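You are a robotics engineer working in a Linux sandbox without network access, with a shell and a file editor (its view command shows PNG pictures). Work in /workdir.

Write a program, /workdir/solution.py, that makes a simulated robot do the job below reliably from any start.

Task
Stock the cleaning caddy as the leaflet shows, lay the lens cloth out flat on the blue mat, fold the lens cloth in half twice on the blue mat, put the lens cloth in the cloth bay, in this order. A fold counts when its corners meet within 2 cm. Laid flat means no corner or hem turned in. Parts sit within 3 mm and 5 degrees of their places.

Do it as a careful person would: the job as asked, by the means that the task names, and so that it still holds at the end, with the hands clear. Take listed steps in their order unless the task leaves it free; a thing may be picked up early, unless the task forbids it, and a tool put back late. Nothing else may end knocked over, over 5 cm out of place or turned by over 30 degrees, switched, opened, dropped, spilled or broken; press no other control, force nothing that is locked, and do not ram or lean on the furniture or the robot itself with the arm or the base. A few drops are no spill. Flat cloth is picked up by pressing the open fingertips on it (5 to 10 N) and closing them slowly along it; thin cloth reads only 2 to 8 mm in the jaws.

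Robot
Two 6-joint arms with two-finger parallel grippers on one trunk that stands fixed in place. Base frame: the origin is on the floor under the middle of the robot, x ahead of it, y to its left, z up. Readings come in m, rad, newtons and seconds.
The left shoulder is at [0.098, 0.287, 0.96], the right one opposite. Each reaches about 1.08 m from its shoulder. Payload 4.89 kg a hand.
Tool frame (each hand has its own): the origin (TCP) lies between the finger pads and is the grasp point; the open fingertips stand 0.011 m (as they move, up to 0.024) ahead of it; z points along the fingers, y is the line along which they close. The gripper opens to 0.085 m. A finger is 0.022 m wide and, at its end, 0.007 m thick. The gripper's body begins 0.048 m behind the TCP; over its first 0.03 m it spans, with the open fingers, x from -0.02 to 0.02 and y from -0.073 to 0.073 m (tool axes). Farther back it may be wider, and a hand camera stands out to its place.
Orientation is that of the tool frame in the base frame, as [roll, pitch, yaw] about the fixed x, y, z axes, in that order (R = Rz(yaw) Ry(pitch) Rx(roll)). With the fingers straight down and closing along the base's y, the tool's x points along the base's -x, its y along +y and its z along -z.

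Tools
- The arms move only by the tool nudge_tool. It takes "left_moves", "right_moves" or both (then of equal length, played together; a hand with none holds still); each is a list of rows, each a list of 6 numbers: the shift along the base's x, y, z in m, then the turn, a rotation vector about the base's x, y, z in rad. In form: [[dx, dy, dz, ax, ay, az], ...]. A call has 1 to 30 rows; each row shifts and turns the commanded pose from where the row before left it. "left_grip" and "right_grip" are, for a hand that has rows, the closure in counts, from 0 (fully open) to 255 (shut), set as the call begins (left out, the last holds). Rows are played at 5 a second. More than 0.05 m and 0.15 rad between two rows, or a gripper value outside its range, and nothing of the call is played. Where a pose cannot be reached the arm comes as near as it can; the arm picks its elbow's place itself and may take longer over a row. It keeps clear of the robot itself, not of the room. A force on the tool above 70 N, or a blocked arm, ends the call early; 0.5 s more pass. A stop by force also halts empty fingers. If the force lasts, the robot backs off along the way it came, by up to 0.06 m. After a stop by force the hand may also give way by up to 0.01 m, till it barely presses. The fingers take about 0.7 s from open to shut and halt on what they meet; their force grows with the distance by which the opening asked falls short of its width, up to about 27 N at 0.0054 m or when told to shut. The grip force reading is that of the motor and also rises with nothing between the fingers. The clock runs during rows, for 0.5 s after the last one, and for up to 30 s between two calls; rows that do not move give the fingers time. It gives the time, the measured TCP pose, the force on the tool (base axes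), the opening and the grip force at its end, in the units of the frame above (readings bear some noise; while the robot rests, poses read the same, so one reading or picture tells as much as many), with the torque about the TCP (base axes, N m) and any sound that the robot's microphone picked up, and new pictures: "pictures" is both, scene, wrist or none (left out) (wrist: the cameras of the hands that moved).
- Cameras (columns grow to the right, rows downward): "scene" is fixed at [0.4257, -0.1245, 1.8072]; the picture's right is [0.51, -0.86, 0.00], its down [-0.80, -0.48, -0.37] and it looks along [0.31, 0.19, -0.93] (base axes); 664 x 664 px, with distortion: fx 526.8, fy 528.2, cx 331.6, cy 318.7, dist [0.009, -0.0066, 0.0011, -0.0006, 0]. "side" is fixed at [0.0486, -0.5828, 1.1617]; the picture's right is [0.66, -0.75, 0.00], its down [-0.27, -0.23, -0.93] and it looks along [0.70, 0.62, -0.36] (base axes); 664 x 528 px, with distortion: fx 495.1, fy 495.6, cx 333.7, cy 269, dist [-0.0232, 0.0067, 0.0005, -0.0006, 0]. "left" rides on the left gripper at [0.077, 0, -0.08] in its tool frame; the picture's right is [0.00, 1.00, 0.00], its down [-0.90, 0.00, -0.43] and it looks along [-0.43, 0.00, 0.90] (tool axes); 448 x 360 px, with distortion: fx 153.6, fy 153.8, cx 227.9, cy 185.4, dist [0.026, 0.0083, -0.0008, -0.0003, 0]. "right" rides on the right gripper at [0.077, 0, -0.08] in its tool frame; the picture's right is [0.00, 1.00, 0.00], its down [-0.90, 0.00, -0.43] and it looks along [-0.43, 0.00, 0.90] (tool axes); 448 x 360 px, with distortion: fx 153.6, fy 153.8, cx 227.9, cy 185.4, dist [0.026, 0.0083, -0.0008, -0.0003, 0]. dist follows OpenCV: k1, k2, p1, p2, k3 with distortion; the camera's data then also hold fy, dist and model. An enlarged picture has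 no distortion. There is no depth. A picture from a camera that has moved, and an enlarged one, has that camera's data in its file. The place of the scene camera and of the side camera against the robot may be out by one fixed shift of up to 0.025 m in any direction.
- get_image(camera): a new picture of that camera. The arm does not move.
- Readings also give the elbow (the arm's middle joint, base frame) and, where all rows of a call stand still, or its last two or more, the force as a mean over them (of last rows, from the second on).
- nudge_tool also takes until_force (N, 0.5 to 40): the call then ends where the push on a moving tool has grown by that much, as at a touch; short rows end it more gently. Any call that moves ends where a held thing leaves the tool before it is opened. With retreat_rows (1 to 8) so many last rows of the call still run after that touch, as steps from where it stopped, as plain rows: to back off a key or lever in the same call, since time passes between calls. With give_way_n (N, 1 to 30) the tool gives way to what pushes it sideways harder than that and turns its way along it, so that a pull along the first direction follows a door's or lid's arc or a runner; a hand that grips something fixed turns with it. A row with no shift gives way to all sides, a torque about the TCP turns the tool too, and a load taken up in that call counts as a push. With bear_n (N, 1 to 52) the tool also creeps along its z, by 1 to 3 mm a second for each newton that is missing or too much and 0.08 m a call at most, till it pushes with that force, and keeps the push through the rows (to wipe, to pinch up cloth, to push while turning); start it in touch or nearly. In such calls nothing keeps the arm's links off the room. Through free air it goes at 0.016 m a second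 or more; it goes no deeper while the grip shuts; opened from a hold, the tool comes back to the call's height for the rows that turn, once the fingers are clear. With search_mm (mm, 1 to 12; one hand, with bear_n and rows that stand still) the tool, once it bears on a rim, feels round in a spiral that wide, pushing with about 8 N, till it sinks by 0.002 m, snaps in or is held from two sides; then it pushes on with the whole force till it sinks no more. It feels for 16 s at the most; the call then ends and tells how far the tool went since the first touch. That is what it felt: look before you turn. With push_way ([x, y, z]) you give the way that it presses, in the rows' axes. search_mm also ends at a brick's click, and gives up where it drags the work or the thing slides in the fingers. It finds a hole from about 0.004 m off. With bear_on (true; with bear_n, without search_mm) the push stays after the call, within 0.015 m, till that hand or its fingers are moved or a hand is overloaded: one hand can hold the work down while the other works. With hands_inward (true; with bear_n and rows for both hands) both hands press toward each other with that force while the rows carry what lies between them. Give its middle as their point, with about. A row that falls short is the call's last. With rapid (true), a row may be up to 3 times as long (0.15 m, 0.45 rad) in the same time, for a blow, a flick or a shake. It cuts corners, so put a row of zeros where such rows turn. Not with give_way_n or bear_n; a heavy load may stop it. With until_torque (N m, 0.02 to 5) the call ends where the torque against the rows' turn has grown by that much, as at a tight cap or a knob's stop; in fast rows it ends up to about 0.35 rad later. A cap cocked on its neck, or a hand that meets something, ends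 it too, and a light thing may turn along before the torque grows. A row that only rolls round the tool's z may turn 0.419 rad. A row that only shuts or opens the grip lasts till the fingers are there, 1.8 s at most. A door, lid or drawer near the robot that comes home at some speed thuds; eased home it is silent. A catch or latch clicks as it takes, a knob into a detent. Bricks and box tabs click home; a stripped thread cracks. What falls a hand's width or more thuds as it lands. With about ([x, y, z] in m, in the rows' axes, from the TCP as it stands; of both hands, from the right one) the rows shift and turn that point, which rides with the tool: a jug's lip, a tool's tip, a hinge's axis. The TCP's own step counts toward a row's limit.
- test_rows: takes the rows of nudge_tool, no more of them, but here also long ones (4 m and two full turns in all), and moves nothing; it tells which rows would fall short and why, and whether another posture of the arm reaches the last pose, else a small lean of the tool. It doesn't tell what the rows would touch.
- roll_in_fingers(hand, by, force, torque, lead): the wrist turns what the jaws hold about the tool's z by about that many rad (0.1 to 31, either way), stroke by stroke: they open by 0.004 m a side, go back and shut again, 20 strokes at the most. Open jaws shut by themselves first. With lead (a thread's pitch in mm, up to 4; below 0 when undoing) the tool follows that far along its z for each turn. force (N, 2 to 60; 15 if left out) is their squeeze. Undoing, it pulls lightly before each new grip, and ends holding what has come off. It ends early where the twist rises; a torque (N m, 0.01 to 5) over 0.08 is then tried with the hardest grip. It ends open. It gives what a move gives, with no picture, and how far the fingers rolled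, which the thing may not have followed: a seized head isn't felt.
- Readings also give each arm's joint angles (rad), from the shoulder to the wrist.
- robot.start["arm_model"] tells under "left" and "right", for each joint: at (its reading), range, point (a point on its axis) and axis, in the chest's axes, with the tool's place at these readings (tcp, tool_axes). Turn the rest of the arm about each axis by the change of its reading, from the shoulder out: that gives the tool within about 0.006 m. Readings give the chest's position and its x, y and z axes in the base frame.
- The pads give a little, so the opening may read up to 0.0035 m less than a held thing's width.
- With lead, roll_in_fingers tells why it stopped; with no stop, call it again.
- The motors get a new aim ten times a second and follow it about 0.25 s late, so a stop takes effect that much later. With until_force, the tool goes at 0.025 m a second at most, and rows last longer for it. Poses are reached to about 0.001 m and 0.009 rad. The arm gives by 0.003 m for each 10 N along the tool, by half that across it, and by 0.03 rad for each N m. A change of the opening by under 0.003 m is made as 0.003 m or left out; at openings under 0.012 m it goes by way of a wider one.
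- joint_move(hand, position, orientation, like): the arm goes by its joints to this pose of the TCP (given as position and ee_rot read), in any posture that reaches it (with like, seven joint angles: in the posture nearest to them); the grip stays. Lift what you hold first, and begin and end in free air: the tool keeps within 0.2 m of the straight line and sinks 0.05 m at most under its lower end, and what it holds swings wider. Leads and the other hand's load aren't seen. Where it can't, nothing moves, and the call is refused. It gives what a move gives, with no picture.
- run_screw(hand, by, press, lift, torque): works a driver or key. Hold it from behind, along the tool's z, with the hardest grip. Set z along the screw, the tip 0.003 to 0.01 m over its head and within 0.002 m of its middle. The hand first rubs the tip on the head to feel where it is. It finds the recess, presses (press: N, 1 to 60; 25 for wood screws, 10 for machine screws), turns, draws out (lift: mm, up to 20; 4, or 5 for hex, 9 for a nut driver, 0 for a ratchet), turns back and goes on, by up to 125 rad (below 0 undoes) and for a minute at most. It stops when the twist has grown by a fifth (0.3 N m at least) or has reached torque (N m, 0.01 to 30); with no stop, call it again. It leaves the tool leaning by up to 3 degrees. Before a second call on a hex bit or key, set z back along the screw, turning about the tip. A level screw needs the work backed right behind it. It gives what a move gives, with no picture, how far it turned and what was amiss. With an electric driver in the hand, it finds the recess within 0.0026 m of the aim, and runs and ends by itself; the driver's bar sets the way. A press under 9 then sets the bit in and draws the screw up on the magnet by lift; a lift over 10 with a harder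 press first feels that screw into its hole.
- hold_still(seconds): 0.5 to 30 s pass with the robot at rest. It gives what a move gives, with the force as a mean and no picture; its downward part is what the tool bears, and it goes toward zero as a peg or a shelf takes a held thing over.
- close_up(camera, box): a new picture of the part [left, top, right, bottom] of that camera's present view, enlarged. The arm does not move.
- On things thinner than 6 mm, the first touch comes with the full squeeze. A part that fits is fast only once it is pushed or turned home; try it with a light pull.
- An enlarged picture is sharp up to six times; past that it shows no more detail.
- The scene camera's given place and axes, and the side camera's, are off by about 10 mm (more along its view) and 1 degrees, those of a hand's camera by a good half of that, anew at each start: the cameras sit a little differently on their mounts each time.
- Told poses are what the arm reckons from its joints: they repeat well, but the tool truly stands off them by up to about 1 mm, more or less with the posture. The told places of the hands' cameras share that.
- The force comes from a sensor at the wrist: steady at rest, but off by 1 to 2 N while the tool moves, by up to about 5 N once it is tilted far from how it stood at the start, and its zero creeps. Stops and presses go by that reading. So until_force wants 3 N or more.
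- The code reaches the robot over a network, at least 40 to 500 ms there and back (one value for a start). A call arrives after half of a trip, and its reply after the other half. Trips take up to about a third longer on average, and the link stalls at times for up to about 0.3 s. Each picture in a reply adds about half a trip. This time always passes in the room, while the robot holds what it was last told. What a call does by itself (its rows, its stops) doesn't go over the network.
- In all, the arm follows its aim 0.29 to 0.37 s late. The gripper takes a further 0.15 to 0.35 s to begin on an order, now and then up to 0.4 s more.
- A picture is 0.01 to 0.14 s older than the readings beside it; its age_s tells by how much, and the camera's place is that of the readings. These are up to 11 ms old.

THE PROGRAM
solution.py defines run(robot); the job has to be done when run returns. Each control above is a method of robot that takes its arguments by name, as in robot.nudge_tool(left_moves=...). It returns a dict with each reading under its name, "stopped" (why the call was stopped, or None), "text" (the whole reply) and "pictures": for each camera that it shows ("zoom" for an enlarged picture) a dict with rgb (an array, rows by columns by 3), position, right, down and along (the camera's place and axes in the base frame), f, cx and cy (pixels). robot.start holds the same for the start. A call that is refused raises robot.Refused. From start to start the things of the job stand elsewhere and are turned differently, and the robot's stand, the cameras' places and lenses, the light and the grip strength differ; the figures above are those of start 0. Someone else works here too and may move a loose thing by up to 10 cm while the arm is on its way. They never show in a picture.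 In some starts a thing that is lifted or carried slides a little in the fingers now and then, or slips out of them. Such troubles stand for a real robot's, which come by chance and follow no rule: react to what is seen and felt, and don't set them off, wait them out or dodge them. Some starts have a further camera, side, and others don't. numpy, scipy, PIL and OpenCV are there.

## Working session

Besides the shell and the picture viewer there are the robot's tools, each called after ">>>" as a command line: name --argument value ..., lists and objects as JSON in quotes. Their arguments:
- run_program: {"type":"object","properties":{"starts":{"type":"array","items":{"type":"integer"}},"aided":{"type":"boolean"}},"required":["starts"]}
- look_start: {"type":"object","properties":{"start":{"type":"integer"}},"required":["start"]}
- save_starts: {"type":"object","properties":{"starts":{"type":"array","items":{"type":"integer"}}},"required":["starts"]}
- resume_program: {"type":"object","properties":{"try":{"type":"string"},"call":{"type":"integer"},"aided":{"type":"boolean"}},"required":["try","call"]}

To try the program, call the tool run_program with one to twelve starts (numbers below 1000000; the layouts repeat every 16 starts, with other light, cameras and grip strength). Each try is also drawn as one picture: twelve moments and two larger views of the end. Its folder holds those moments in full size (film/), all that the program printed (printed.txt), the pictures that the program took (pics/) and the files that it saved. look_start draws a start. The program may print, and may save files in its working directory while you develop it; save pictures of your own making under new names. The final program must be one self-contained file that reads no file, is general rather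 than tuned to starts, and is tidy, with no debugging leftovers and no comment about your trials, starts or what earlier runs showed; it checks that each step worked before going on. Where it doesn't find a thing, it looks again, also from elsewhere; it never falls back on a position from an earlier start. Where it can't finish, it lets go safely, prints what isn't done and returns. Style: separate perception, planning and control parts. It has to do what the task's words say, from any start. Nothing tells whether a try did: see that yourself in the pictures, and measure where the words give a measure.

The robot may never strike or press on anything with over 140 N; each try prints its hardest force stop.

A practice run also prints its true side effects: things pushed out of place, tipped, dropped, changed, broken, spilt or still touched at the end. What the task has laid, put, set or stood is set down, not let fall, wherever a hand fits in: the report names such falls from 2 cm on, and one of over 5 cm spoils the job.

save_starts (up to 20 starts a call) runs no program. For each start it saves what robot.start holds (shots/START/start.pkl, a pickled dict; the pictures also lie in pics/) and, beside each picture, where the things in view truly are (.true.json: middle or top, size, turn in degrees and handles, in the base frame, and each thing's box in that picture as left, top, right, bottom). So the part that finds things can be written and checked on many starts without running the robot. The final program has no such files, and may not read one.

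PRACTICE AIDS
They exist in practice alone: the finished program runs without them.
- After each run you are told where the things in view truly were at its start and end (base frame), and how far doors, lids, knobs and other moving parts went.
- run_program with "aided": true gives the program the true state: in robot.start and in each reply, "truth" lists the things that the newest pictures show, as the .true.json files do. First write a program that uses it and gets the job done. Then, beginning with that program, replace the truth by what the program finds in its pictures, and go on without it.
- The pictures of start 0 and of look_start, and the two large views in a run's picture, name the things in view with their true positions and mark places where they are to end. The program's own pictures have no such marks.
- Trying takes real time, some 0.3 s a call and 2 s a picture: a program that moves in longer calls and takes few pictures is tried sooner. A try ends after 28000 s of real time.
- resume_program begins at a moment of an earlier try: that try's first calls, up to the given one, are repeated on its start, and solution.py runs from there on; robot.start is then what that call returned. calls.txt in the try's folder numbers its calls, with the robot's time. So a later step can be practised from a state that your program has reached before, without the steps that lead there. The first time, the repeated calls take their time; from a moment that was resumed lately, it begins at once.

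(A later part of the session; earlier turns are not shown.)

>>> run_program --starts '[14,30,46,62,1,17,2,18,12,28,11,5]' --aided true

```text
start 14: the program ran to its end; ended at 323 s after 167 calls; force stops 0; side effects: cc cleaner on the floor; cc rinse on the floor; cc blower on the floor; cc swabs on the floor; cc loupe on the floor; cc tissue on the floor; picture: runs/031_start14/film.png
truly, at the start (base frame, m): cleaning caddy middle [0.79, -0.414, 0.755], turned 96.0 degrees; lens cleaner bottle middle [0.714, 0.153, 0.786], turned -45.0 degrees; rinse bottle middle [0.643, 0.147, 0.786], turned -80.0 degrees; air blower middle [0.799, 0.206, 0.801], turned -88.0 degrees; swab tube middle [0.646, 0.393, 0.782], turned -19.0 degrees; lens brush middle [0.775, 0.454, 0.787], turned 88.0 degrees; loupe middle [0.757, 0.372, 0.767], turned 134.0 degrees; lens tissue pack middle [0.684, 0.22, 0.776], turned -158.0 degrees; lens cloth middle [0.906, 0.259, 0.747], its own corners [[0.894, 0.351, 0.756], [0.889, 0.133, 0.741], [0.914, 0.297, 0.744], [0.916, 0.204, 0.757]], 35% lying open; blue mat top [0.818, -0.075, 0.742], turned -90.0 degrees; cloth bay top [0.855, -0.406, 0.744], turned 96.0 degrees
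truly, at the end (base frame, m): cleaning caddy middle [0.773, -0.205, 0.757], turned -90.0 degrees; lens cleaner bottle middle [0.678, 0.221, 0.018], turned 172.0 degrees; rinse bottle middle [0.431, 0.091, 0.018], turned -146.0 degrees; air blower middle [1.248, -0.088, 0.024], turned -14.0 degrees; swab tube middle [0.97, 1.104, 0.015], turned -166.0 degrees; lens brush middle [0.775, 0.454, 0.787], turned 88.0 degrees; loupe middle [0.44, 0.873, 0.027], turned -163.0 degrees; lens tissue pack middle [0.461, 0.316, 0.011], turned -155.0 degrees; lens cloth middle [0.695, -0.218, 0.755], its own corners [[0.763, -0.206, 0.747], [0.764, -0.168, 0.751], [0.775, -0.135, 0.747], [0.766, -0.145, 0.747]], 29% lying open; blue mat top [0.818, -0.075, 0.742], turned -90.0 degrees; cloth bay top [0.707, -0.205, 0.746], turned -90.0 degrees

start 30: the program ran to its end; ended at 361 s after 181 calls; force stops 0; side effects: cc cleaner on the floor; cc rinse on the floor; cc blower on the floor; cc swabs on the floor; cc loupe on the floor; cc tissue on the floor; picture: runs/031_start30/film.png
truly, at the start (base frame, m): cleaning caddy middle [0.79, -0.413, 0.755], turned 96.0 degrees; lens cleaner bottle middle [0.713, 0.153, 0.786], turned -45.0 degrees; rinse bottle middle [0.643, 0.147, 0.786], turned -80.0 degrees; air blower middle [0.799, 0.206, 0.801], turned -88.0 degrees; swab tube middle [0.646, 0.393, 0.782], turned -19.0 degrees; lens brush middle [0.775, 0.454, 0.787], turned 88.0 degrees; loupe middle [0.757, 0.372, 0.767], turned 134.0 degrees; lens tissue pack middle [0.684, 0.22, 0.776], turned -158.0 degrees; lens cloth middle [0.906, 0.26, 0.747], its own corners [[0.894, 0.352, 0.756], [0.889, 0.134, 0.741], [0.914, 0.298, 0.744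], [0.916, 0.205, 0.757]], 35% lying open; blue mat top [0.818, -0.075, 0.742], turned -90.0 degrees; cloth bay top [0.855, -0.406, 0.744], turned 96.0 degrees
truly, at the end (base frame, m): cleaning caddy middle [0.773, -0.205, 0.757], turned -90.0 degrees; lens cleaner bottle middle [0.481, 0.203, 0.046], turned -35.0 degrees; rinse bottle middle [0.418, 0.16, 0.018], turned -52.0 degrees; air blower middle [0.525, 0.764, 0.024], turned 101.0 degrees; swab tube middle [0.484, 0.847, 0.015], turned 0.0 degrees; lens brush middle [0.775, 0.454, 0.787], turned 88.0 degrees; loupe middle [0.721, 0.44, 0.027], turned 75.0 degrees; lens tissue pack middle [0.478, 0.279, 0.036], turned -140.0 degrees; lens cloth middle [0.694, -0.205, 0.757], its own corners [[0.757, -0.189, 0.749], [0.762, -0.111, 0.76], [0.752, -0.119, 0.747], [0.752, -0.161, 0.747]], 28% lying open; blue mat top [0.818, -0.075, 0.742], turned -90.0 degrees; cloth bay top [0.707, -0.206, 0.746], turned -90.0 degrees

start 46: the program ran to its end; ended at 423 s after 190 calls; force stops 1, the hardest at 70 N; side effects: cc cleaner on the floor; cc rinse on the floor; cc blower on the floor; cc swabs on the floor; cc loupe on the floor; cc tissue on the floor; picture: runs/031_start46/film.png
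truly, at the start (base frame, m): cleaning caddy middle [0.79, -0.414, 0.755], turned 96.0 degrees; lens cleaner bottle middle [0.714, 0.153, 0.786], turned -45.0 degrees; rinse bottle middle [0.643, 0.147, 0.786], turned -80.0 degrees; air blower middle [0.799, 0.206, 0.801], turned -88.0 degrees; swab tube middle [0.646, 0.393, 0.782], turned -19.0 degrees; lens brush middle [0.775, 0.454, 0.787], turned 88.0 degrees; loupe middle [0.757, 0.372, 0.767], turned 134.0 degrees; lens tissue pack middle [0.684, 0.22, 0.776], turned -158.0 degrees; lens cloth middle [0.906, 0.259, 0.747], its own corners [[0.894, 0.351, 0.756], [0.889, 0.133, 0.741], [0.914, 0.297, 0.744], [0.916, 0.204, 0.757]], 35% lying open; blue mat top [0.818, -0.075, 0.742], turned -90.0 degrees; cloth bay top [0.855, -0.406, 0.744], turned 96.0 degrees
truly, at the end (base frame, m): cleaning caddy middle [0.778, -0.473, 0.755], turned -91.0 degrees; lens cleaner bottle middle [0.764, -0.002, 0.018], turned -53.0 degrees; rinse bottle middle [0.48, 0.196, 0.046], turned -69.0 degrees; air blower middle [0.209, 0.27, 0.024], turned 104.0 degrees; swab tube middle [0.453, 0.772, 0.015], turned 14.0 degrees; lens brush middle [0.775, 0.454, 0.787], turned 88.0 degrees; loupe middle [0.482, 0.422, 0.027], turned 95.0 degrees; lens tissue pack middle [0.481, 0.27, 0.036], turned -168.0 degrees; lens cloth middle [0.681, -0.085, 0.95], its own corners [[0.706, 0.06, 1.087], [0.69, -0.197, 1.056], [0.686, -0.239, 0.819], [0.676, 0.051, 0.828]], 17% lying open; blue mat top [0.818, -0.075, 0.742], turned -90.0 degrees; cloth bay top [0.712, -0.472, 0.744], turned -91.0 degrees

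start 62: the program ran to its end; ended at 421 s after 226 calls; force stops 0; side effects: cc cleaner on the floor; cc rinse on the floor; cc blower on the floor; cc swabs on the floor; cc loupe on the floor; cc tissue on the floor; picture: runs/031_start62/film.png
truly, at the start (base frame, m): cleaning caddy middle [0.79, -0.413, 0.755], turned 96.0 degrees; lens cleaner bottle middle [0.713, 0.153, 0.786], turned -45.0 degrees; rinse bottle middle [0.643, 0.147, 0.786], turned -80.0 degrees; air blower middle [0.799, 0.206, 0.801], turned -88.0 degrees; swab tube middle [0.646, 0.393, 0.782], turned -19.0 degrees; lens brush middle [0.775, 0.454, 0.787], turned 88.0 degrees; loupe middle [0.757, 0.372, 0.767], turned 134.0 degrees; lens tissue pack middle [0.684, 0.22, 0.776], turned -158.0 degrees; lens cloth middle [0.906, 0.26, 0.747], its own corners [[0.894, 0.352, 0.756], [0.889, 0.134, 0.741], [0.914, 0.298, 0.744], [0.916, 0.205, 0.757]], 35% lying open; blue mat top [0.818, -0.075, 0.742], turned -90.0 degrees; cloth bay top [0.855, -0.406, 0.744], turned 96.0 degrees
truly, at the end (base frame, m): cleaning caddy middle [0.777, -0.476, 0.755], turned -90.0 degrees; lens cleaner bottle middle [0.532, 0.208, 0.018], turned 140.0 degrees; rinse bottle middle [0.401, 0.259, 0.018], turned 3.0 degrees; air blower middle [-1.542, 1.707, 0.024], turned -21.0 degrees; swab tube middle [0.775, 1.068, 0.015], turned 74.0 degrees; lens brush middle [0.775, 0.454, 0.787], turned 88.0 degrees; loupe middle [0.528, 0.407, 0.027], turned 149.0 degrees; lens tissue pack middle [0.518, 0.318, 0.011], turned 98.0 degrees; lens cloth middle [0.755, 0.026, 0.753], its own corners [[0.764, -0.125, 0.755], [0.692, -0.115, 0.743], [0.748, 0.048, 0.766], [0.743,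 0.054, 0.758]], 35% lying open; blue mat top [0.818, -0.075, 0.742], turned -90.0 degrees; cloth bay top [0.711, -0.475, 0.744], turned -90.0 degrees

start 1: the program ran to its end; ended at 311 s after 162 calls; force stops 0; side effects: cc cleaner on the floor; cc rinse on the floor; cc swabs on the floor; cc brush on the floor; cc loupe on the floor; cc tissue on the floor; picture: runs/031_start1/film.png
truly, at the start (base frame, m): cleaning caddy middle [0.748, -0.5, 0.755], turned 2.0 degrees; lens cleaner bottle middle [0.803, 0.126, 0.786], turned 124.0 degrees; rinse bottle middle [0.762, 0.287, 0.786], turned 41.0 degrees; air blower middle [0.738, 0.406, 0.801], turned -100.0 degrees; swab tube middle [0.842, 0.359, 0.782], turned -139.0 degrees; lens brush middle [0.694, 0.305, 0.787], turned 165.0 degrees; loupe middle [0.661, 0.241, 0.767], turned -180.0 degrees; lens tissue pack middle [0.66, 0.157, 0.776], turned -102.0 degrees; lens cloth middle [0.906, 0.209, 0.747], its own corners [[0.894, 0.301, 0.756], [0.889, 0.083, 0.741], [0.914, 0.247, 0.744], [0.916, 0.154, 0.757]], 35% lying open; blue mat top [0.818, -0.125, 0.742], turned -90.0 degrees; cloth bay top [0.75, -0.566, 0.744], turned 2.0 degrees
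truly, at the end (base frame, m): cleaning caddy middle [0.773, -0.256, 0.757], turned -90.0 degrees; lens cleaner bottle middle [0.504, 0.128, 0.018], turned 16.0 degrees; rinse bottle middle [0.366, 0.304, 0.018], turned 60.0 degrees; air blower middle [0.738, 0.406, 0.801], turned -100.0 degrees; swab tube middle [0.431, 0.748, 0.015], turned 82.0 degrees; lens brush middle [0.841, 1.128, 0.012], turned -116.0 degrees; loupe middle [0.486, 0.278, 0.021], turned 167.0 degrees; lens tissue pack middle [0.481, 0.208, 0.036], turned -112.0 degrees; lens cloth middle [0.693, -0.263, 0.757], its own corners [[0.759, -0.201, 0.747], [0.765, -0.186, 0.748], [0.784, -0.204, 0.747], [0.772, -0.231, 0.747]], 28% lying open; blue mat top [0.818, -0.125, 0.742], turned -90.0 degrees; cloth bay top [0.707, -0.256, 0.746], turned -90.0 degrees

start 17: the program ran to its end; ended at 373 s after 199 calls; force stops 0; side effects: cc cleaner on the floor; cc rinse on the floor; cc swabs on the floor; cc brush on the floor; cc loupe on the floor; cc tissue on the floor; picture: runs/031_start17/film.png
truly, at the start (base frame, m): cleaning caddy middle [0.748, -0.5, 0.755], turned 2.0 degrees; lens cleaner bottle middle [0.803, 0.126, 0.786], turned 124.0 degrees; rinse bottle middle [0.762, 0.287, 0.786], turned 41.0 degrees; air blower middle [0.738, 0.406, 0.801], turned -100.0 degrees; swab tube middle [0.842, 0.359, 0.782], turned -139.0 degrees; lens brush middle [0.694, 0.305, 0.787], turned 165.0 degrees; loupe middle [0.661, 0.241, 0.767], turned -180.0 degrees; lens tissue pack middle [0.66, 0.157, 0.776], turned -102.0 degrees; lens cloth middle [0.906, 0.209, 0.747], its own corners [[0.894, 0.301, 0.756], [0.889, 0.083, 0.741], [0.914, 0.247, 0.744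], [0.916, 0.154, 0.757]], 35% lying open; blue mat top [0.818, -0.125, 0.742], turned -90.0 degrees; cloth bay top [0.75, -0.566, 0.744], turned 2.0 degrees
truly, at the end (base frame, m): cleaning caddy middle [0.773, -0.254, 0.757], turned -91.0 degrees; lens cleaner bottle middle [0.479, 0.176, 0.046], turned 127.0 degrees; rinse bottle middle [0.543, 0.327, 0.018], turned -121.0 degrees; air blower middle [0.738, 0.406, 0.801], turned -100.0 degrees; swab tube middle [0.552, 0.245, 0.015], turned 160.0 degrees; lens brush middle [0.405, 0.332, 0.012], turned -74.0 degrees; loupe middle [0.485, 0.287, 0.027], turned -179.0 degrees; lens tissue pack middle [0.856, -0.11, 0.027], turned 106.0 degrees; lens cloth middle [0.686, -0.276, 0.763], its own corners [[0.765, -0.264, 0.748], [0.717, -0.207, 0.747], [0.735, -0.219, 0.749], [0.76, -0.241, 0.747]], 22% lying open; blue mat top [0.818, -0.125, 0.742], turned -90.0 degrees; cloth bay top [0.707, -0.252, 0.746], turned -91.0 degrees

start 2: the program ran to its end; ended at 333 s after 166 calls; force stops 0; side effects: cc cleaner on the floor; cc rinse on the floor; cc swabs on the floor; cc loupe on the floor; cc tissue on the floor; picture: runs/031_start2/film.png
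truly, at the start (base frame, m): cleaning caddy middle [0.825, -0.462, 0.755], turned 7.0 degrees; lens cleaner bottle middle [0.737, 0.232, 0.786], turned -125.0 degrees; rinse bottle middle [0.705, 0.131, 0.787], turned -165.0 degrees; air blower middle [0.877, 0.423, 0.801], turned 94.0 degrees; swab tube middle [0.677, 0.19, 0.782], turned 110.0 degrees; lens brush middle [0.914, 0.489, 0.787], turned 180.0 degrees; loupe middle [0.718, 0.394, 0.767], turned -62.0 degrees; lens tissue pack middle [0.818, 0.272, 0.776], turned 48.0 degrees; lens cloth middle [0.956, 0.259, 0.747], its own corners [[0.944, 0.351, 0.756], [0.939, 0.133, 0.741], [0.964, 0.297, 0.744], [0.966, 0.204, 0.757]], 35% lying open; blue mat top [0.868, -0.075, 0.742], turned -90.0 degrees; cloth bay top [0.834, -0.528, 0.744], turned 7.0 degrees
truly, at the end (base frame, m): cleaning caddy middle [0.827, -0.474, 0.755], turned -90.0 degrees; lens cleaner bottle middle [0.418, 0.348, 0.018], turned -135.0 degrees; rinse bottle middle [0.47, 0.144, 0.018], turned 166.0 degrees; air blower middle [0.877, 0.423, 0.801], turned 94.0 degrees; swab tube middle [0.573, 0.294, 0.015], turned 120.0 degrees; lens brush middle [0.914, 0.489, 0.787], turned 180.0 degrees; loupe middle [0.479, 0.445, 0.027], turned -35.0 degrees; lens tissue pack middle [0.354, 0.086, 0.011], turned 155.0 degrees; lens cloth middle [0.866, -0.056, 0.744], its own corners [[1.028, 0.093, 0.748], [1.017, -0.197, 0.748], [0.737, -0.199, 0.743], [0.742, 0.076, 0.743]], 95% lying open; blue mat top [0.868, -0.075, 0.742], turned -90.0 degrees; cloth bay top [0.761, -0.475, 0.744], turned -90.0 degrees

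start 18: the program ran to its end; ended at 352 s after 171 calls; force stops 0; side effects: cc cleaner on the floor; cc rinse on the floor; cc swabs on the floor; cc loupe on the floor; cc tissue on the floor; picture: runs/031_start18/film.png
truly, at the start (base frame, m): cleaning caddy middle [0.825, -0.462, 0.755], turned 7.0 degrees; lens cleaner bottle middle [0.737, 0.232, 0.786], turned -125.0 degrees; rinse bottle middle [0.705, 0.131, 0.787], turned -165.0 degrees; air blower middle [0.877, 0.423, 0.801], turned 94.0 degrees; swab tube middle [0.677, 0.19, 0.782], turned 110.0 degrees; lens brush middle [0.914, 0.489, 0.787], turned 180.0 degrees; loupe middle [0.718, 0.394, 0.767], turned -62.0 degrees; lens tissue pack middle [0.818, 0.272, 0.776], turned 48.0 degrees; lens cloth middle [0.956, 0.259, 0.747], its own corners [[0.944, 0.351, 0.756], [0.939, 0.133, 0.741], [0.964, 0.297, 0.744], [0.966, 0.204, 0.757]], 35% lying open; blue mat top [0.868, -0.075, 0.742], turned -90.0 degrees; cloth bay top [0.834, -0.528, 0.744], turned 7.0 degrees
truly, at the end (base frame, m): cleaning caddy middle [0.828, -0.477, 0.755], turned -90.0 degrees; lens cleaner bottle middle [0.221, 0.322, 0.018], turned -173.0 degrees; rinse bottle middle [0.355, 0.21, 0.018], turned -74.0 degrees; air blower middle [0.877, 0.423, 0.801], turned 94.0 degrees; swab tube middle [1.291, 0.096, 0.015], turned 4.0 degrees; lens brush middle [0.914, 0.489, 0.787], turned 180.0 degrees; loupe middle [0.48, 0.443, 0.027], turned -38.0 degrees; lens tissue pack middle [0.548, 0.393, 0.011], turned -164.0 degrees; lens cloth middle [0.857, -0.08, 0.744], its own corners [[1.019, 0.07, 0.747], [1.0, -0.229, 0.749], [0.712, -0.222, 0.744], [0.735, 0.074, 0.743]], 94% lying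 open; blue mat top [0.868, -0.075, 0.742], turned -90.0 degrees; cloth bay top [0.762, -0.477, 0.744], turned -90.0 degrees; leaflet middle [1.195, -0.061, 0.873], turned -93.0 degrees

start 12: the program ran to its end; ended at 425 s after 196 calls; force stops 0; side effects: cc cleaner on the floor; cc rinse on the floor; cc blower on the floor; cc swabs on the floor; cc brush on the floor; cc tissue on the floor; picture: runs/031_start12/film.png
truly, at the start (base frame, m): cleaning caddy middle [0.827, -0.33, 0.756], turned 19.0 degrees; lens cleaner bottle middle [0.735, 0.273, 0.786], turned 102.0 degrees; rinse bottle middle [0.644, 0.27, 0.786], turned -166.0 degrees; air blower middle [0.669, 0.445, 0.801], turned 72.0 degrees; swab tube middle [0.622, 0.335, 0.782], turned 141.0 degrees; lens brush middle [0.695, 0.374, 0.787], turned -179.0 degrees; loupe middle [0.676, 0.564, 0.767], turned 49.0 degrees; lens tissue pack middle [0.753, 0.347, 0.776], turned 173.0 degrees; lens cloth middle [0.907, 0.359, 0.747], its own corners [[0.894, 0.451, 0.756], [0.889, 0.233, 0.741], [0.914, 0.397, 0.744], [0.916, 0.304, 0.757]], 35% lying open; blue mat top [0.818, 0.025, 0.742], turned -90.0 degrees; cloth bay top [0.849, -0.392, 0.745], turned 19.0 degrees
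truly, at the end (base frame, m): cleaning caddy middle [0.778, -0.375, 0.755], turned -91.0 degrees; lens cleaner bottle middle [1.066, 0.74, 0.018], turned 28.0 degrees; rinse bottle middle [0.48, 0.319, 0.046], turned 164.0 degrees; air blower middle [0.549, 0.32, 0.024], turned 47.0 degrees; swab tube middle [0.569, 0.128, 0.015], turned -161.0 degrees; lens brush middle [0.383, 1.759, 0.012], turned -98.0 degrees; loupe middle [0.676, 0.564, 0.767], turned 49.0 degrees; lens tissue pack middle [0.301, 0.056, 0.011], turned 81.0 degrees; lens cloth middle [0.69, 0.028, 1.019], its own corners [[0.735, 0.063, 0.998], [0.653, -0.001, 0.867], [0.702, -0.102, 1.084], [0.713, 0.079, 0.96]], 20% lying open; blue mat top [0.818, 0.025, 0.742], turned -90.0 degrees; cloth bay top [0.712, -0.374, 0.744], turned -91.0 degrees

start 28: the program ran to its end; ended at 396 s after 184 calls; force stops 0; side effects: cc cleaner on the floor; cc rinse on the floor; cc blower on the floor; cc swabs on the floor; cc brush on the floor; cc tissue on the floor; picture: runs/031_start28/film.png
truly, at the start (base frame, m): cleaning caddy middle [0.827, -0.33, 0.756], turned 19.0 degrees; lens cleaner bottle middle [0.735, 0.273, 0.786], turned 102.0 degrees; rinse bottle middle [0.644, 0.27, 0.786], turned -166.0 degrees; air blower middle [0.669, 0.445, 0.801], turned 72.0 degrees; swab tube middle [0.622, 0.335, 0.782], turned 141.0 degrees; lens brush middle [0.695, 0.374, 0.787], turned -179.0 degrees; loupe middle [0.676, 0.564, 0.767], turned 49.0 degrees; lens tissue pack middle [0.753, 0.347, 0.776], turned 173.0 degrees; lens cloth middle [0.907, 0.359, 0.747], its own corners [[0.894, 0.451, 0.756], [0.889, 0.233, 0.741], [0.914, 0.397, 0.744], [0.916, 0.304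, 0.757]], 35% lying open; blue mat top [0.818, 0.025, 0.742], turned -90.0 degrees; cloth bay top [0.849, -0.392, 0.745], turned 19.0 degrees
truly, at the end (base frame, m): cleaning caddy middle [0.776, -0.376, 0.755], turned -90.0 degrees; lens cleaner bottle middle [0.564, 0.319, 0.018], turned 88.0 degrees; rinse bottle middle [0.344, 0.324, 0.018], turned -91.0 degrees; air blower middle [0.441, 0.07, 0.024], turned 175.0 degrees; swab tube middle [0.558, 0.097, 0.015], turned -170.0 degrees; lens brush middle [0.564, 0.481, 0.012], turned 125.0 degrees; loupe middle [0.676, 0.564, 0.767], turned 49.0 degrees; lens tissue pack middle [0.467, 0.353, 0.011], turned 159.0 degrees; lens cloth middle [0.813, 0.027, 0.744], its own corners [[0.97, 0.186, 0.745], [0.959, -0.11, 0.743], [0.674, -0.122, 0.744], [0.685, 0.173, 0.743]], 94% lying open; blue mat top [0.818, 0.025, 0.742], turned -90.0 degrees; cloth bay top [0.71, -0.376, 0.744], turned -90.0 degrees

start 11: the program ran to its end; ended at 423 s after 201 calls; force stops 0; side effects: cc cleaner on the floor; cc rinse on the floor; cc swabs on the floor; cc brush on the floor; cc tissue on the floor; picture: runs/031_start11/film.png
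truly, at the start (base frame, m): cleaning caddy middle [0.821, -0.416, 0.756], turned -20.0 degrees; lens cleaner bottle middle [0.805, 0.165, 0.786], turned 84.0 degrees; rinse bottle middle [0.823, 0.291, 0.786], turned -26.0 degrees; air blower middle [0.854, 0.445, 0.801], turned -102.0 degrees; swab tube middle [0.762, 0.232, 0.782], turned 131.0 degrees; lens brush middle [0.698, 0.152, 0.787], turned -72.0 degrees; loupe middle [0.755, 0.44, 0.767], turned -32.0 degrees; lens tissue pack middle [0.749, 0.308, 0.776], turned -3.0 degrees; lens cloth middle [0.956, 0.259, 0.747], its own corners [[0.944, 0.351, 0.756], [0.939, 0.133, 0.741], [0.964, 0.297, 0.744], [0.966, 0.204, 0.757]], 35% lying open; blue mat top [0.868, -0.075, 0.742], turned -90.0 degrees; cloth bay top [0.798, -0.478, 0.745], turned -20.0 degrees
truly, at the end (base frame, m): cleaning caddy middle [0.829, -0.477, 0.755], turned -90.0 degrees; lens cleaner bottle middle [0.455, 0.096, 0.018], turned -12.0 degrees; rinse bottle middle [0.492, 0.409, 0.018], turned -10.0 degrees; air blower middle [0.854, 0.445, 0.801], turned -102.0 degrees; swab tube middle [0.496, 0.622, 0.015], turned 176.0 degrees; lens brush middle [0.543, 0.185, 0.012], turned -107.0 degrees; loupe middle [0.755, 0.44, 0.767], turned -32.0 degrees; lens tissue pack middle [0.033, 0.551, 0.028], turned -23.0 degrees; lens cloth middle [0.778, 0.065, 0.752], its own corners [[0.822, -0.015, 0.75], [0.769, -0.101, 0.743], [0.752, -0.009, 0.759], [0.791, 0.254, 0.776]], 43% lying open; blue mat top [0.868, -0.075, 0.742], turned -90.0 degrees; cloth bay top [0.763, -0.476, 0.744], turned -90.0 degrees

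start 5: the program ran to its end; ended at 423 s after 201 calls; force stops 0; side effects: cc cleaner on the floor; cc rinse on the floor; cc blower on the floor; cc swabs on the floor; cc brush on the floor; cc tissue on the floor; picture: runs/031_start5/film.png
truly, at the start (base frame, m): cleaning caddy middle [0.792, -0.235, 0.757], turned 150.0 degrees; lens cleaner bottle middle [0.787, 0.214, 0.786], turned 135.0 degrees; rinse bottle middle [0.674, 0.153, 0.786], turned -128.0 degrees; air blower middle [0.704, 0.36, 0.801], turned 109.0 degrees; swab tube middle [0.721, 0.241, 0.782], turned -17.0 degrees; lens brush middle [0.623, 0.247, 0.787], turned -171.0 degrees; loupe middle [0.835, 0.475, 0.767], turned 164.0 degrees; lens tissue pack middle [0.782, 0.373, 0.776], turned 177.0 degrees; lens cloth middle [0.906, 0.259, 0.747], its own corners [[0.894, 0.351, 0.756], [0.889, 0.133, 0.741], [0.914, 0.297, 0.744], [0.916, 0.204, 0.757]], 35% lying open; blue mat top [0.818, -0.075, 0.742], turned -90.0 degrees; cloth bay top [0.825, -0.177, 0.747], turned 150.0 degrees
truly, at the end (base frame, m): cleaning caddy middle [0.778, -0.478, 0.755], turned -89.0 degrees; lens cleaner bottle middle [0.478, 0.371, 0.018], turned -177.0 degrees; rinse bottle middle [0.593, 1.193, 0.018], turned -99.0 degrees; air blower middle [0.445, 0.015, 0.024], turned 176.0 degrees; swab tube middle [0.453, 0.666, 0.015], turned 4.0 degrees; lens brush middle [0.502, 0.459, 0.012], turned -113.0 degrees; loupe middle [0.835, 0.475, 0.767], turned 164.0 degrees; lens tissue pack middle [0.479, 0.429, 0.036], turned 178.0 degrees; lens cloth middle [0.755, 0.029, 0.749], its own corners [[0.762, 0.244, 0.77], [0.686, 0.013, 0.743], [0.72, -0.165, 0.749], [0.843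, -0.009, 0.743]], 44% lying open; blue mat top [0.818, -0.075, 0.742], turned -90.0 degrees; cloth bay top [0.712, -0.48, 0.744], turned -89.0 degrees; leaflet middle [1.141, -0.012, 0.873], turned -85.0 degrees
```

```bash
cd /workdir && python3 gaps.py 031 r1,f1,f2,re 14 30 46 62 1 17 2 18 12 28 11 5; python3 mw.py v/a.png 300 1 031 '^t' 14 30 46 62 1 17; python3 mw.py v/b.png 300 1 031 '^t' 2 18 12 28 11 5; cat gaps.py mw.py
```

```text
-- r1
  14    3   -6 |  -15   -1 |    0    3 |   13    3   z [ 9  1  2  1] max 420 0.97 0.759 
  30    3   -7 |   -2    1 |   -3    5 |    2    0   z [ 1  1  1  1] max 420 1.0 0.751 
  46    0   -6 |   -2    4 |   -4    3 |    7   -1   z [ 14   2   6   1] max 420 0.99 0.756 
  62   -7    2 |   -9    5 |    6   -4 |   10   -4   z [ 1  1  5  1] max 420 0.98 0.757 
  62  -14    9 |  -12    8 |   23   -7 |    3  -10   z [ 1  1  4  1] max 411 0.95 0.758 
  62  -14    9 |  -12    8 |   23   -7 |    3  -10   z [ 1  1  4  1] max 411 0.95 0.758 
  62   -7    7 |  -11    9 |    5    2 |   12  -19   z [ 1  1  3  1] max 418 0.97 0.758 
  62 -285   -5 |  -15  284 |  289   -3 |   10 -275   z [ 1  1  4  1] max 405 0.96 0.758 
   1    1   -6 |   -2    2 |   -4    4 |    6    0   z [ 11   1   5   1] max 421 0.99 0.753 
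  17   -6    5 |   -8   17 |   12  -10 |    2  -11   z [ 2  1  2  1] max 423 0.97 0.761 
   2   -2   -3 |    0    8 |    0    0 |    1   -4   z [ 17   8   8   1] max 420 1.0 0.759 
   2   -6    5 |   -6    6 |   -1    0 |   13  -11   z [ 7  7  9  2] max 424 0.95 0.759 
   2   -7    4 |   -7    3 |    4    2 |   10   -9   z [ 7  7  6  1] max 418 0.95 0.761 
   2   -7    4 |   -7    3 |    4    2 |   10   -9   z [ 7  7  6  1] max 418 0.95 0.761 
   2 -271    0 |  -28  291 |  270  -10 |   28 -280   z [  4   4   3  14] max 394 0.89 0.774 
   2 -288    2 |  -23  291 |  281   -9 |   30 -285   z [  8   2   2  12] max 411 0.89 0.768 
  18   -6    0 |    3    4 |    2    0 |    1   -4   z [ 11   5   4   1] max 419 1.0 0.753 
  18  -16    6 |  -10    4 |   16   -4 |   10   -6   z [ 8  2  4  1] max 409 0.95 0.757 
  18  -16    6 |  -10    4 |   16   -4 |   10   -6   z [ 8  2  4  1] max 409 0.95 0.757 
  18   -3    4 |   -6    3 |   -1   -1 |   11   -6   z [ 5  7  5  2] max 427 0.95 0.759 
  18   -3    4 |   -6    3 |   -1   -1 |   11   -6   z [ 5  7  5  2] max 427 0.95 0.759 
  18   -3    4 |   -6    3 |   -1   -1 |   11   -6   z [ 5  7  5  2] max 427 0.95 0.759 
  18   -3    4 |   -6    3 |   -1   -1 |   11   -6   z [ 5  7  5  2] max 427 0.95 0.759 
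  18    2   -3 |  -14   -2 |   -4    6 |   17   -1   z [ 5  7  3  1] max 423 0.94 0.759 
  18    2   -3 |  -16   -2 |   -4    4 |   18    0   z [ 5  7  2  1] max 423 0.94 0.758 
  12    2   -7 |   -4    0 |   -3    5 |    5    0   z [ 3  8  9  1] max 419 1.0 0.755 
  12   -3    2 |   -5    2 |   -2    1 |   10   -6   z [ 7  7  7  2] max 424 0.97 0.759 
  12   -5    4 |   -5    3 |    0   -2 |    9   -5   z [ 7  7  4  2] max 425 0.96 0.759 
  12 -300   -4 |  -10  296 |  299   -4 |   11 -287   z [ 10   3   5   7] max 423 0.99 0.759 
  28    1   -1 |    0   10 |    0   -2 |   -2   -6   z [ 6  7  5  1] max 426 1.0 0.753 
  28   -3    5 |   -7    4 |    1   -3 |    9   -7   z [ 3  7  2  1] max 427 0.96 0.759 
  28    5   -2 |  -18    2 |   -4    2 |   17   -2   z [ 2  3  1  2] max 427 0.94 0.759 
  28    1    0 |  -15    1 |    1    2 |   13   -3   z [ 2  8  1  1] max 422 0.93 0.759 
  28   -3    6 |   -7    5 |    3   -4 |    6   -7   z [ 2  8  3  2] max 426 0.95 0.76 
  28   -6    7 |   -7    7 |    6   -5 |    7   -8   z [ 3  8  1  1] max 425 0.97 0.76 
 med   -3    2 |   -7    4 |    1   -1 |   10   -6
-- f1
  14  -15   -7 |  -13    3 |  298  -15   z [ 11   3   1   1] max 19 0.54 0.757 
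  30  -10   15 |   -7   16 |  291  -23   z [  1  24  17   1] max 18 0.52 0.767 
  30   -8   10 |   -5    7 |  274  -23   z [ 1  5  1  1] max 12 0.46 0.772 
   1   -5   18 |   -5    7 |  299   -8   z [ 7  6  1  1] max 19 0.52 0.758 
  17  -15   -6 |  -14    4 |  296  -18   z [ 1  2  1  3] max 16 0.55 0.76 
  12 -292    8 | -302   13 |   15   30   z [  9   3   1  13] max 302 0.56 0.758 
 med  -12    9 |  -10    7 |  293  -16
-- f2
  14    0  -33 |   -7   -5 |    3   19 |    2   18   z [ 1  5  2  1] max 53 0.28 0.788 
  14    0  -33 |   -7   -5 |    3   19 |    2   18   z [ 1  5  2  1] max 53 0.28 0.788 
  30   -8  -35 |    8   23 |   13   23 |  -12  -10   z [ 1  3  1  1] max 62 0.29 0.772 
  30   -8  -35 |    8   23 |   13   23 |  -12  -10   z [ 1  3  1  1] max 62 0.29 0.772 
   1   -5   -6 |   -2   19 |    6   13 |    1  -26   z [ 1  6  1  1] max 46 0.28 0.771 
   1   -5   -6 |   -2   19 |    6   13 |    1  -26   z [ 1  6  1  1] max 46 0.28 0.771 
  17   23  -21 |  -25   16 |  -15   22 |   16  -17   z [ 9  4  1  1] max 62 0.28 0.781 
  17   23  -21 |  -25   16 |  -15   22 |   16  -17   z [ 9  4  1  1] max 62 0.28 0.781 
 med   -2  -27 |   -4   18 |    4   21 |    1  -14
-- re
  14   -4  -42 |   -3   -4 |    8   28 |   -1   18   z [ 5  9  5  5] max 72 0.29 0.782 {}
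  30    1  -44 |    6   34 |   -3   26 |   -3  -16   z [  7  18   5   5] max 78 0.28 0.784 {'t1': 0.6, 'far_in': 0.011}
   1  -11    4 |   -5   19 |   14    1 |    2  -25   z [ 5  6  5  5] max 45 0.28 0.778 {'drag1': 0.0, 'w2': 0.032, 'splay_o': 0.3, 'far_in': 0.013}
 med   -4  -42 |   -3   19 |    8   26 |   -1  -16
import sys,re,ast,numpy as np
np.set_printoptions(precision=0,suppress=True,linewidth=220,sign=' ')
batch,tags=sys.argv[1],sys.argv[2].split(',')
for tag in tags:
    print('--',tag); R=[]
    for s in sys.argv[3:]:
        L=open(f'runs/{batch}_start{s}/log.txt').read().split('\n')
        for l in L:
            m=re.match(r'\[\d+ \d+\] %s cloth (\[\[.*\]\]) (\S+) (\S+)'%tag,l)
            if m:
                T=np.array(ast.literal_eval(m[1]))*1000
                if tag=='r1': d=T-T.mean(0); d[:,:2]-=np.array([[150,150],[150,-150],[-150,-150],[-150,150]])
                elif tag=='f1': d=np.array([T[0]-T[3],T[1]-T[2],T[2]-T[3]])
                else: d=T-T.mean(0)
                R.append(d); G=np.linalg.norm(T[:,None]-T[None],axis=2)
                print('%4s'%s,' | '.join(' '.join('%4d'%v for v in r[:2]) for r in d),'  z',(T[:,2]-742).astype(int),'max %d'%(max(G[0,3],G[1,2]) if tag=='f1' else G.max()),m[2],m[3],L[0][:90] if tag==tags[-1] else '')
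    if R: print(' med',' | '.join(' '.join('%4d'%v for v in r[:2]) for r in np.median(R,0)))
#!/usr/bin/env python3
"""mw.py out height perrow batch pattern starts... : pictures (w*, t*) matching a regex, in order"""
import sys,cv2,numpy as np,glob,re,os
out,H,per,batch,pat=sys.argv[1],int(sys.argv[2]),int(sys.argv[3]),sys.argv[4],sys.argv[5]; groups=[]
for s in sys.argv[6:]:
    fs=sorted([f for f in glob.glob(f'runs/{batch}_start{s}/[tw][0-9]*.png') if re.search(pat,os.path.basename(f))],key=lambda f:int(re.search(r'/[tw](\d+)',f)[1])); ims=[]
    for f in fs:
        i=cv2.imread(f)
        if i.shape[1]>i.shape[0]: d=(i.shape[1]-i.shape[0])//2; i=i[:,d:d+i.shape[0]]
        i=cv2.resize(i,(H,H),interpolation=cv2.INTER_AREA); cv2.putText(i,s+' '+os.path.basename(f)[1:-4],(3,14),0,0.45,(255,0,255),1); ims.append(i)
    if ims: groups.append(np.hstack(ims))
rows=[np.hstack(groups[k:k+per]) for k in range(0,len(groups),per)]
W=max(r.shape[1] for r in rows)
cv2.imwrite(out,np.vstack([np.pad(r,((0,0),(0,W-r.shape[1]),(0,0))) for r in rows]))
```

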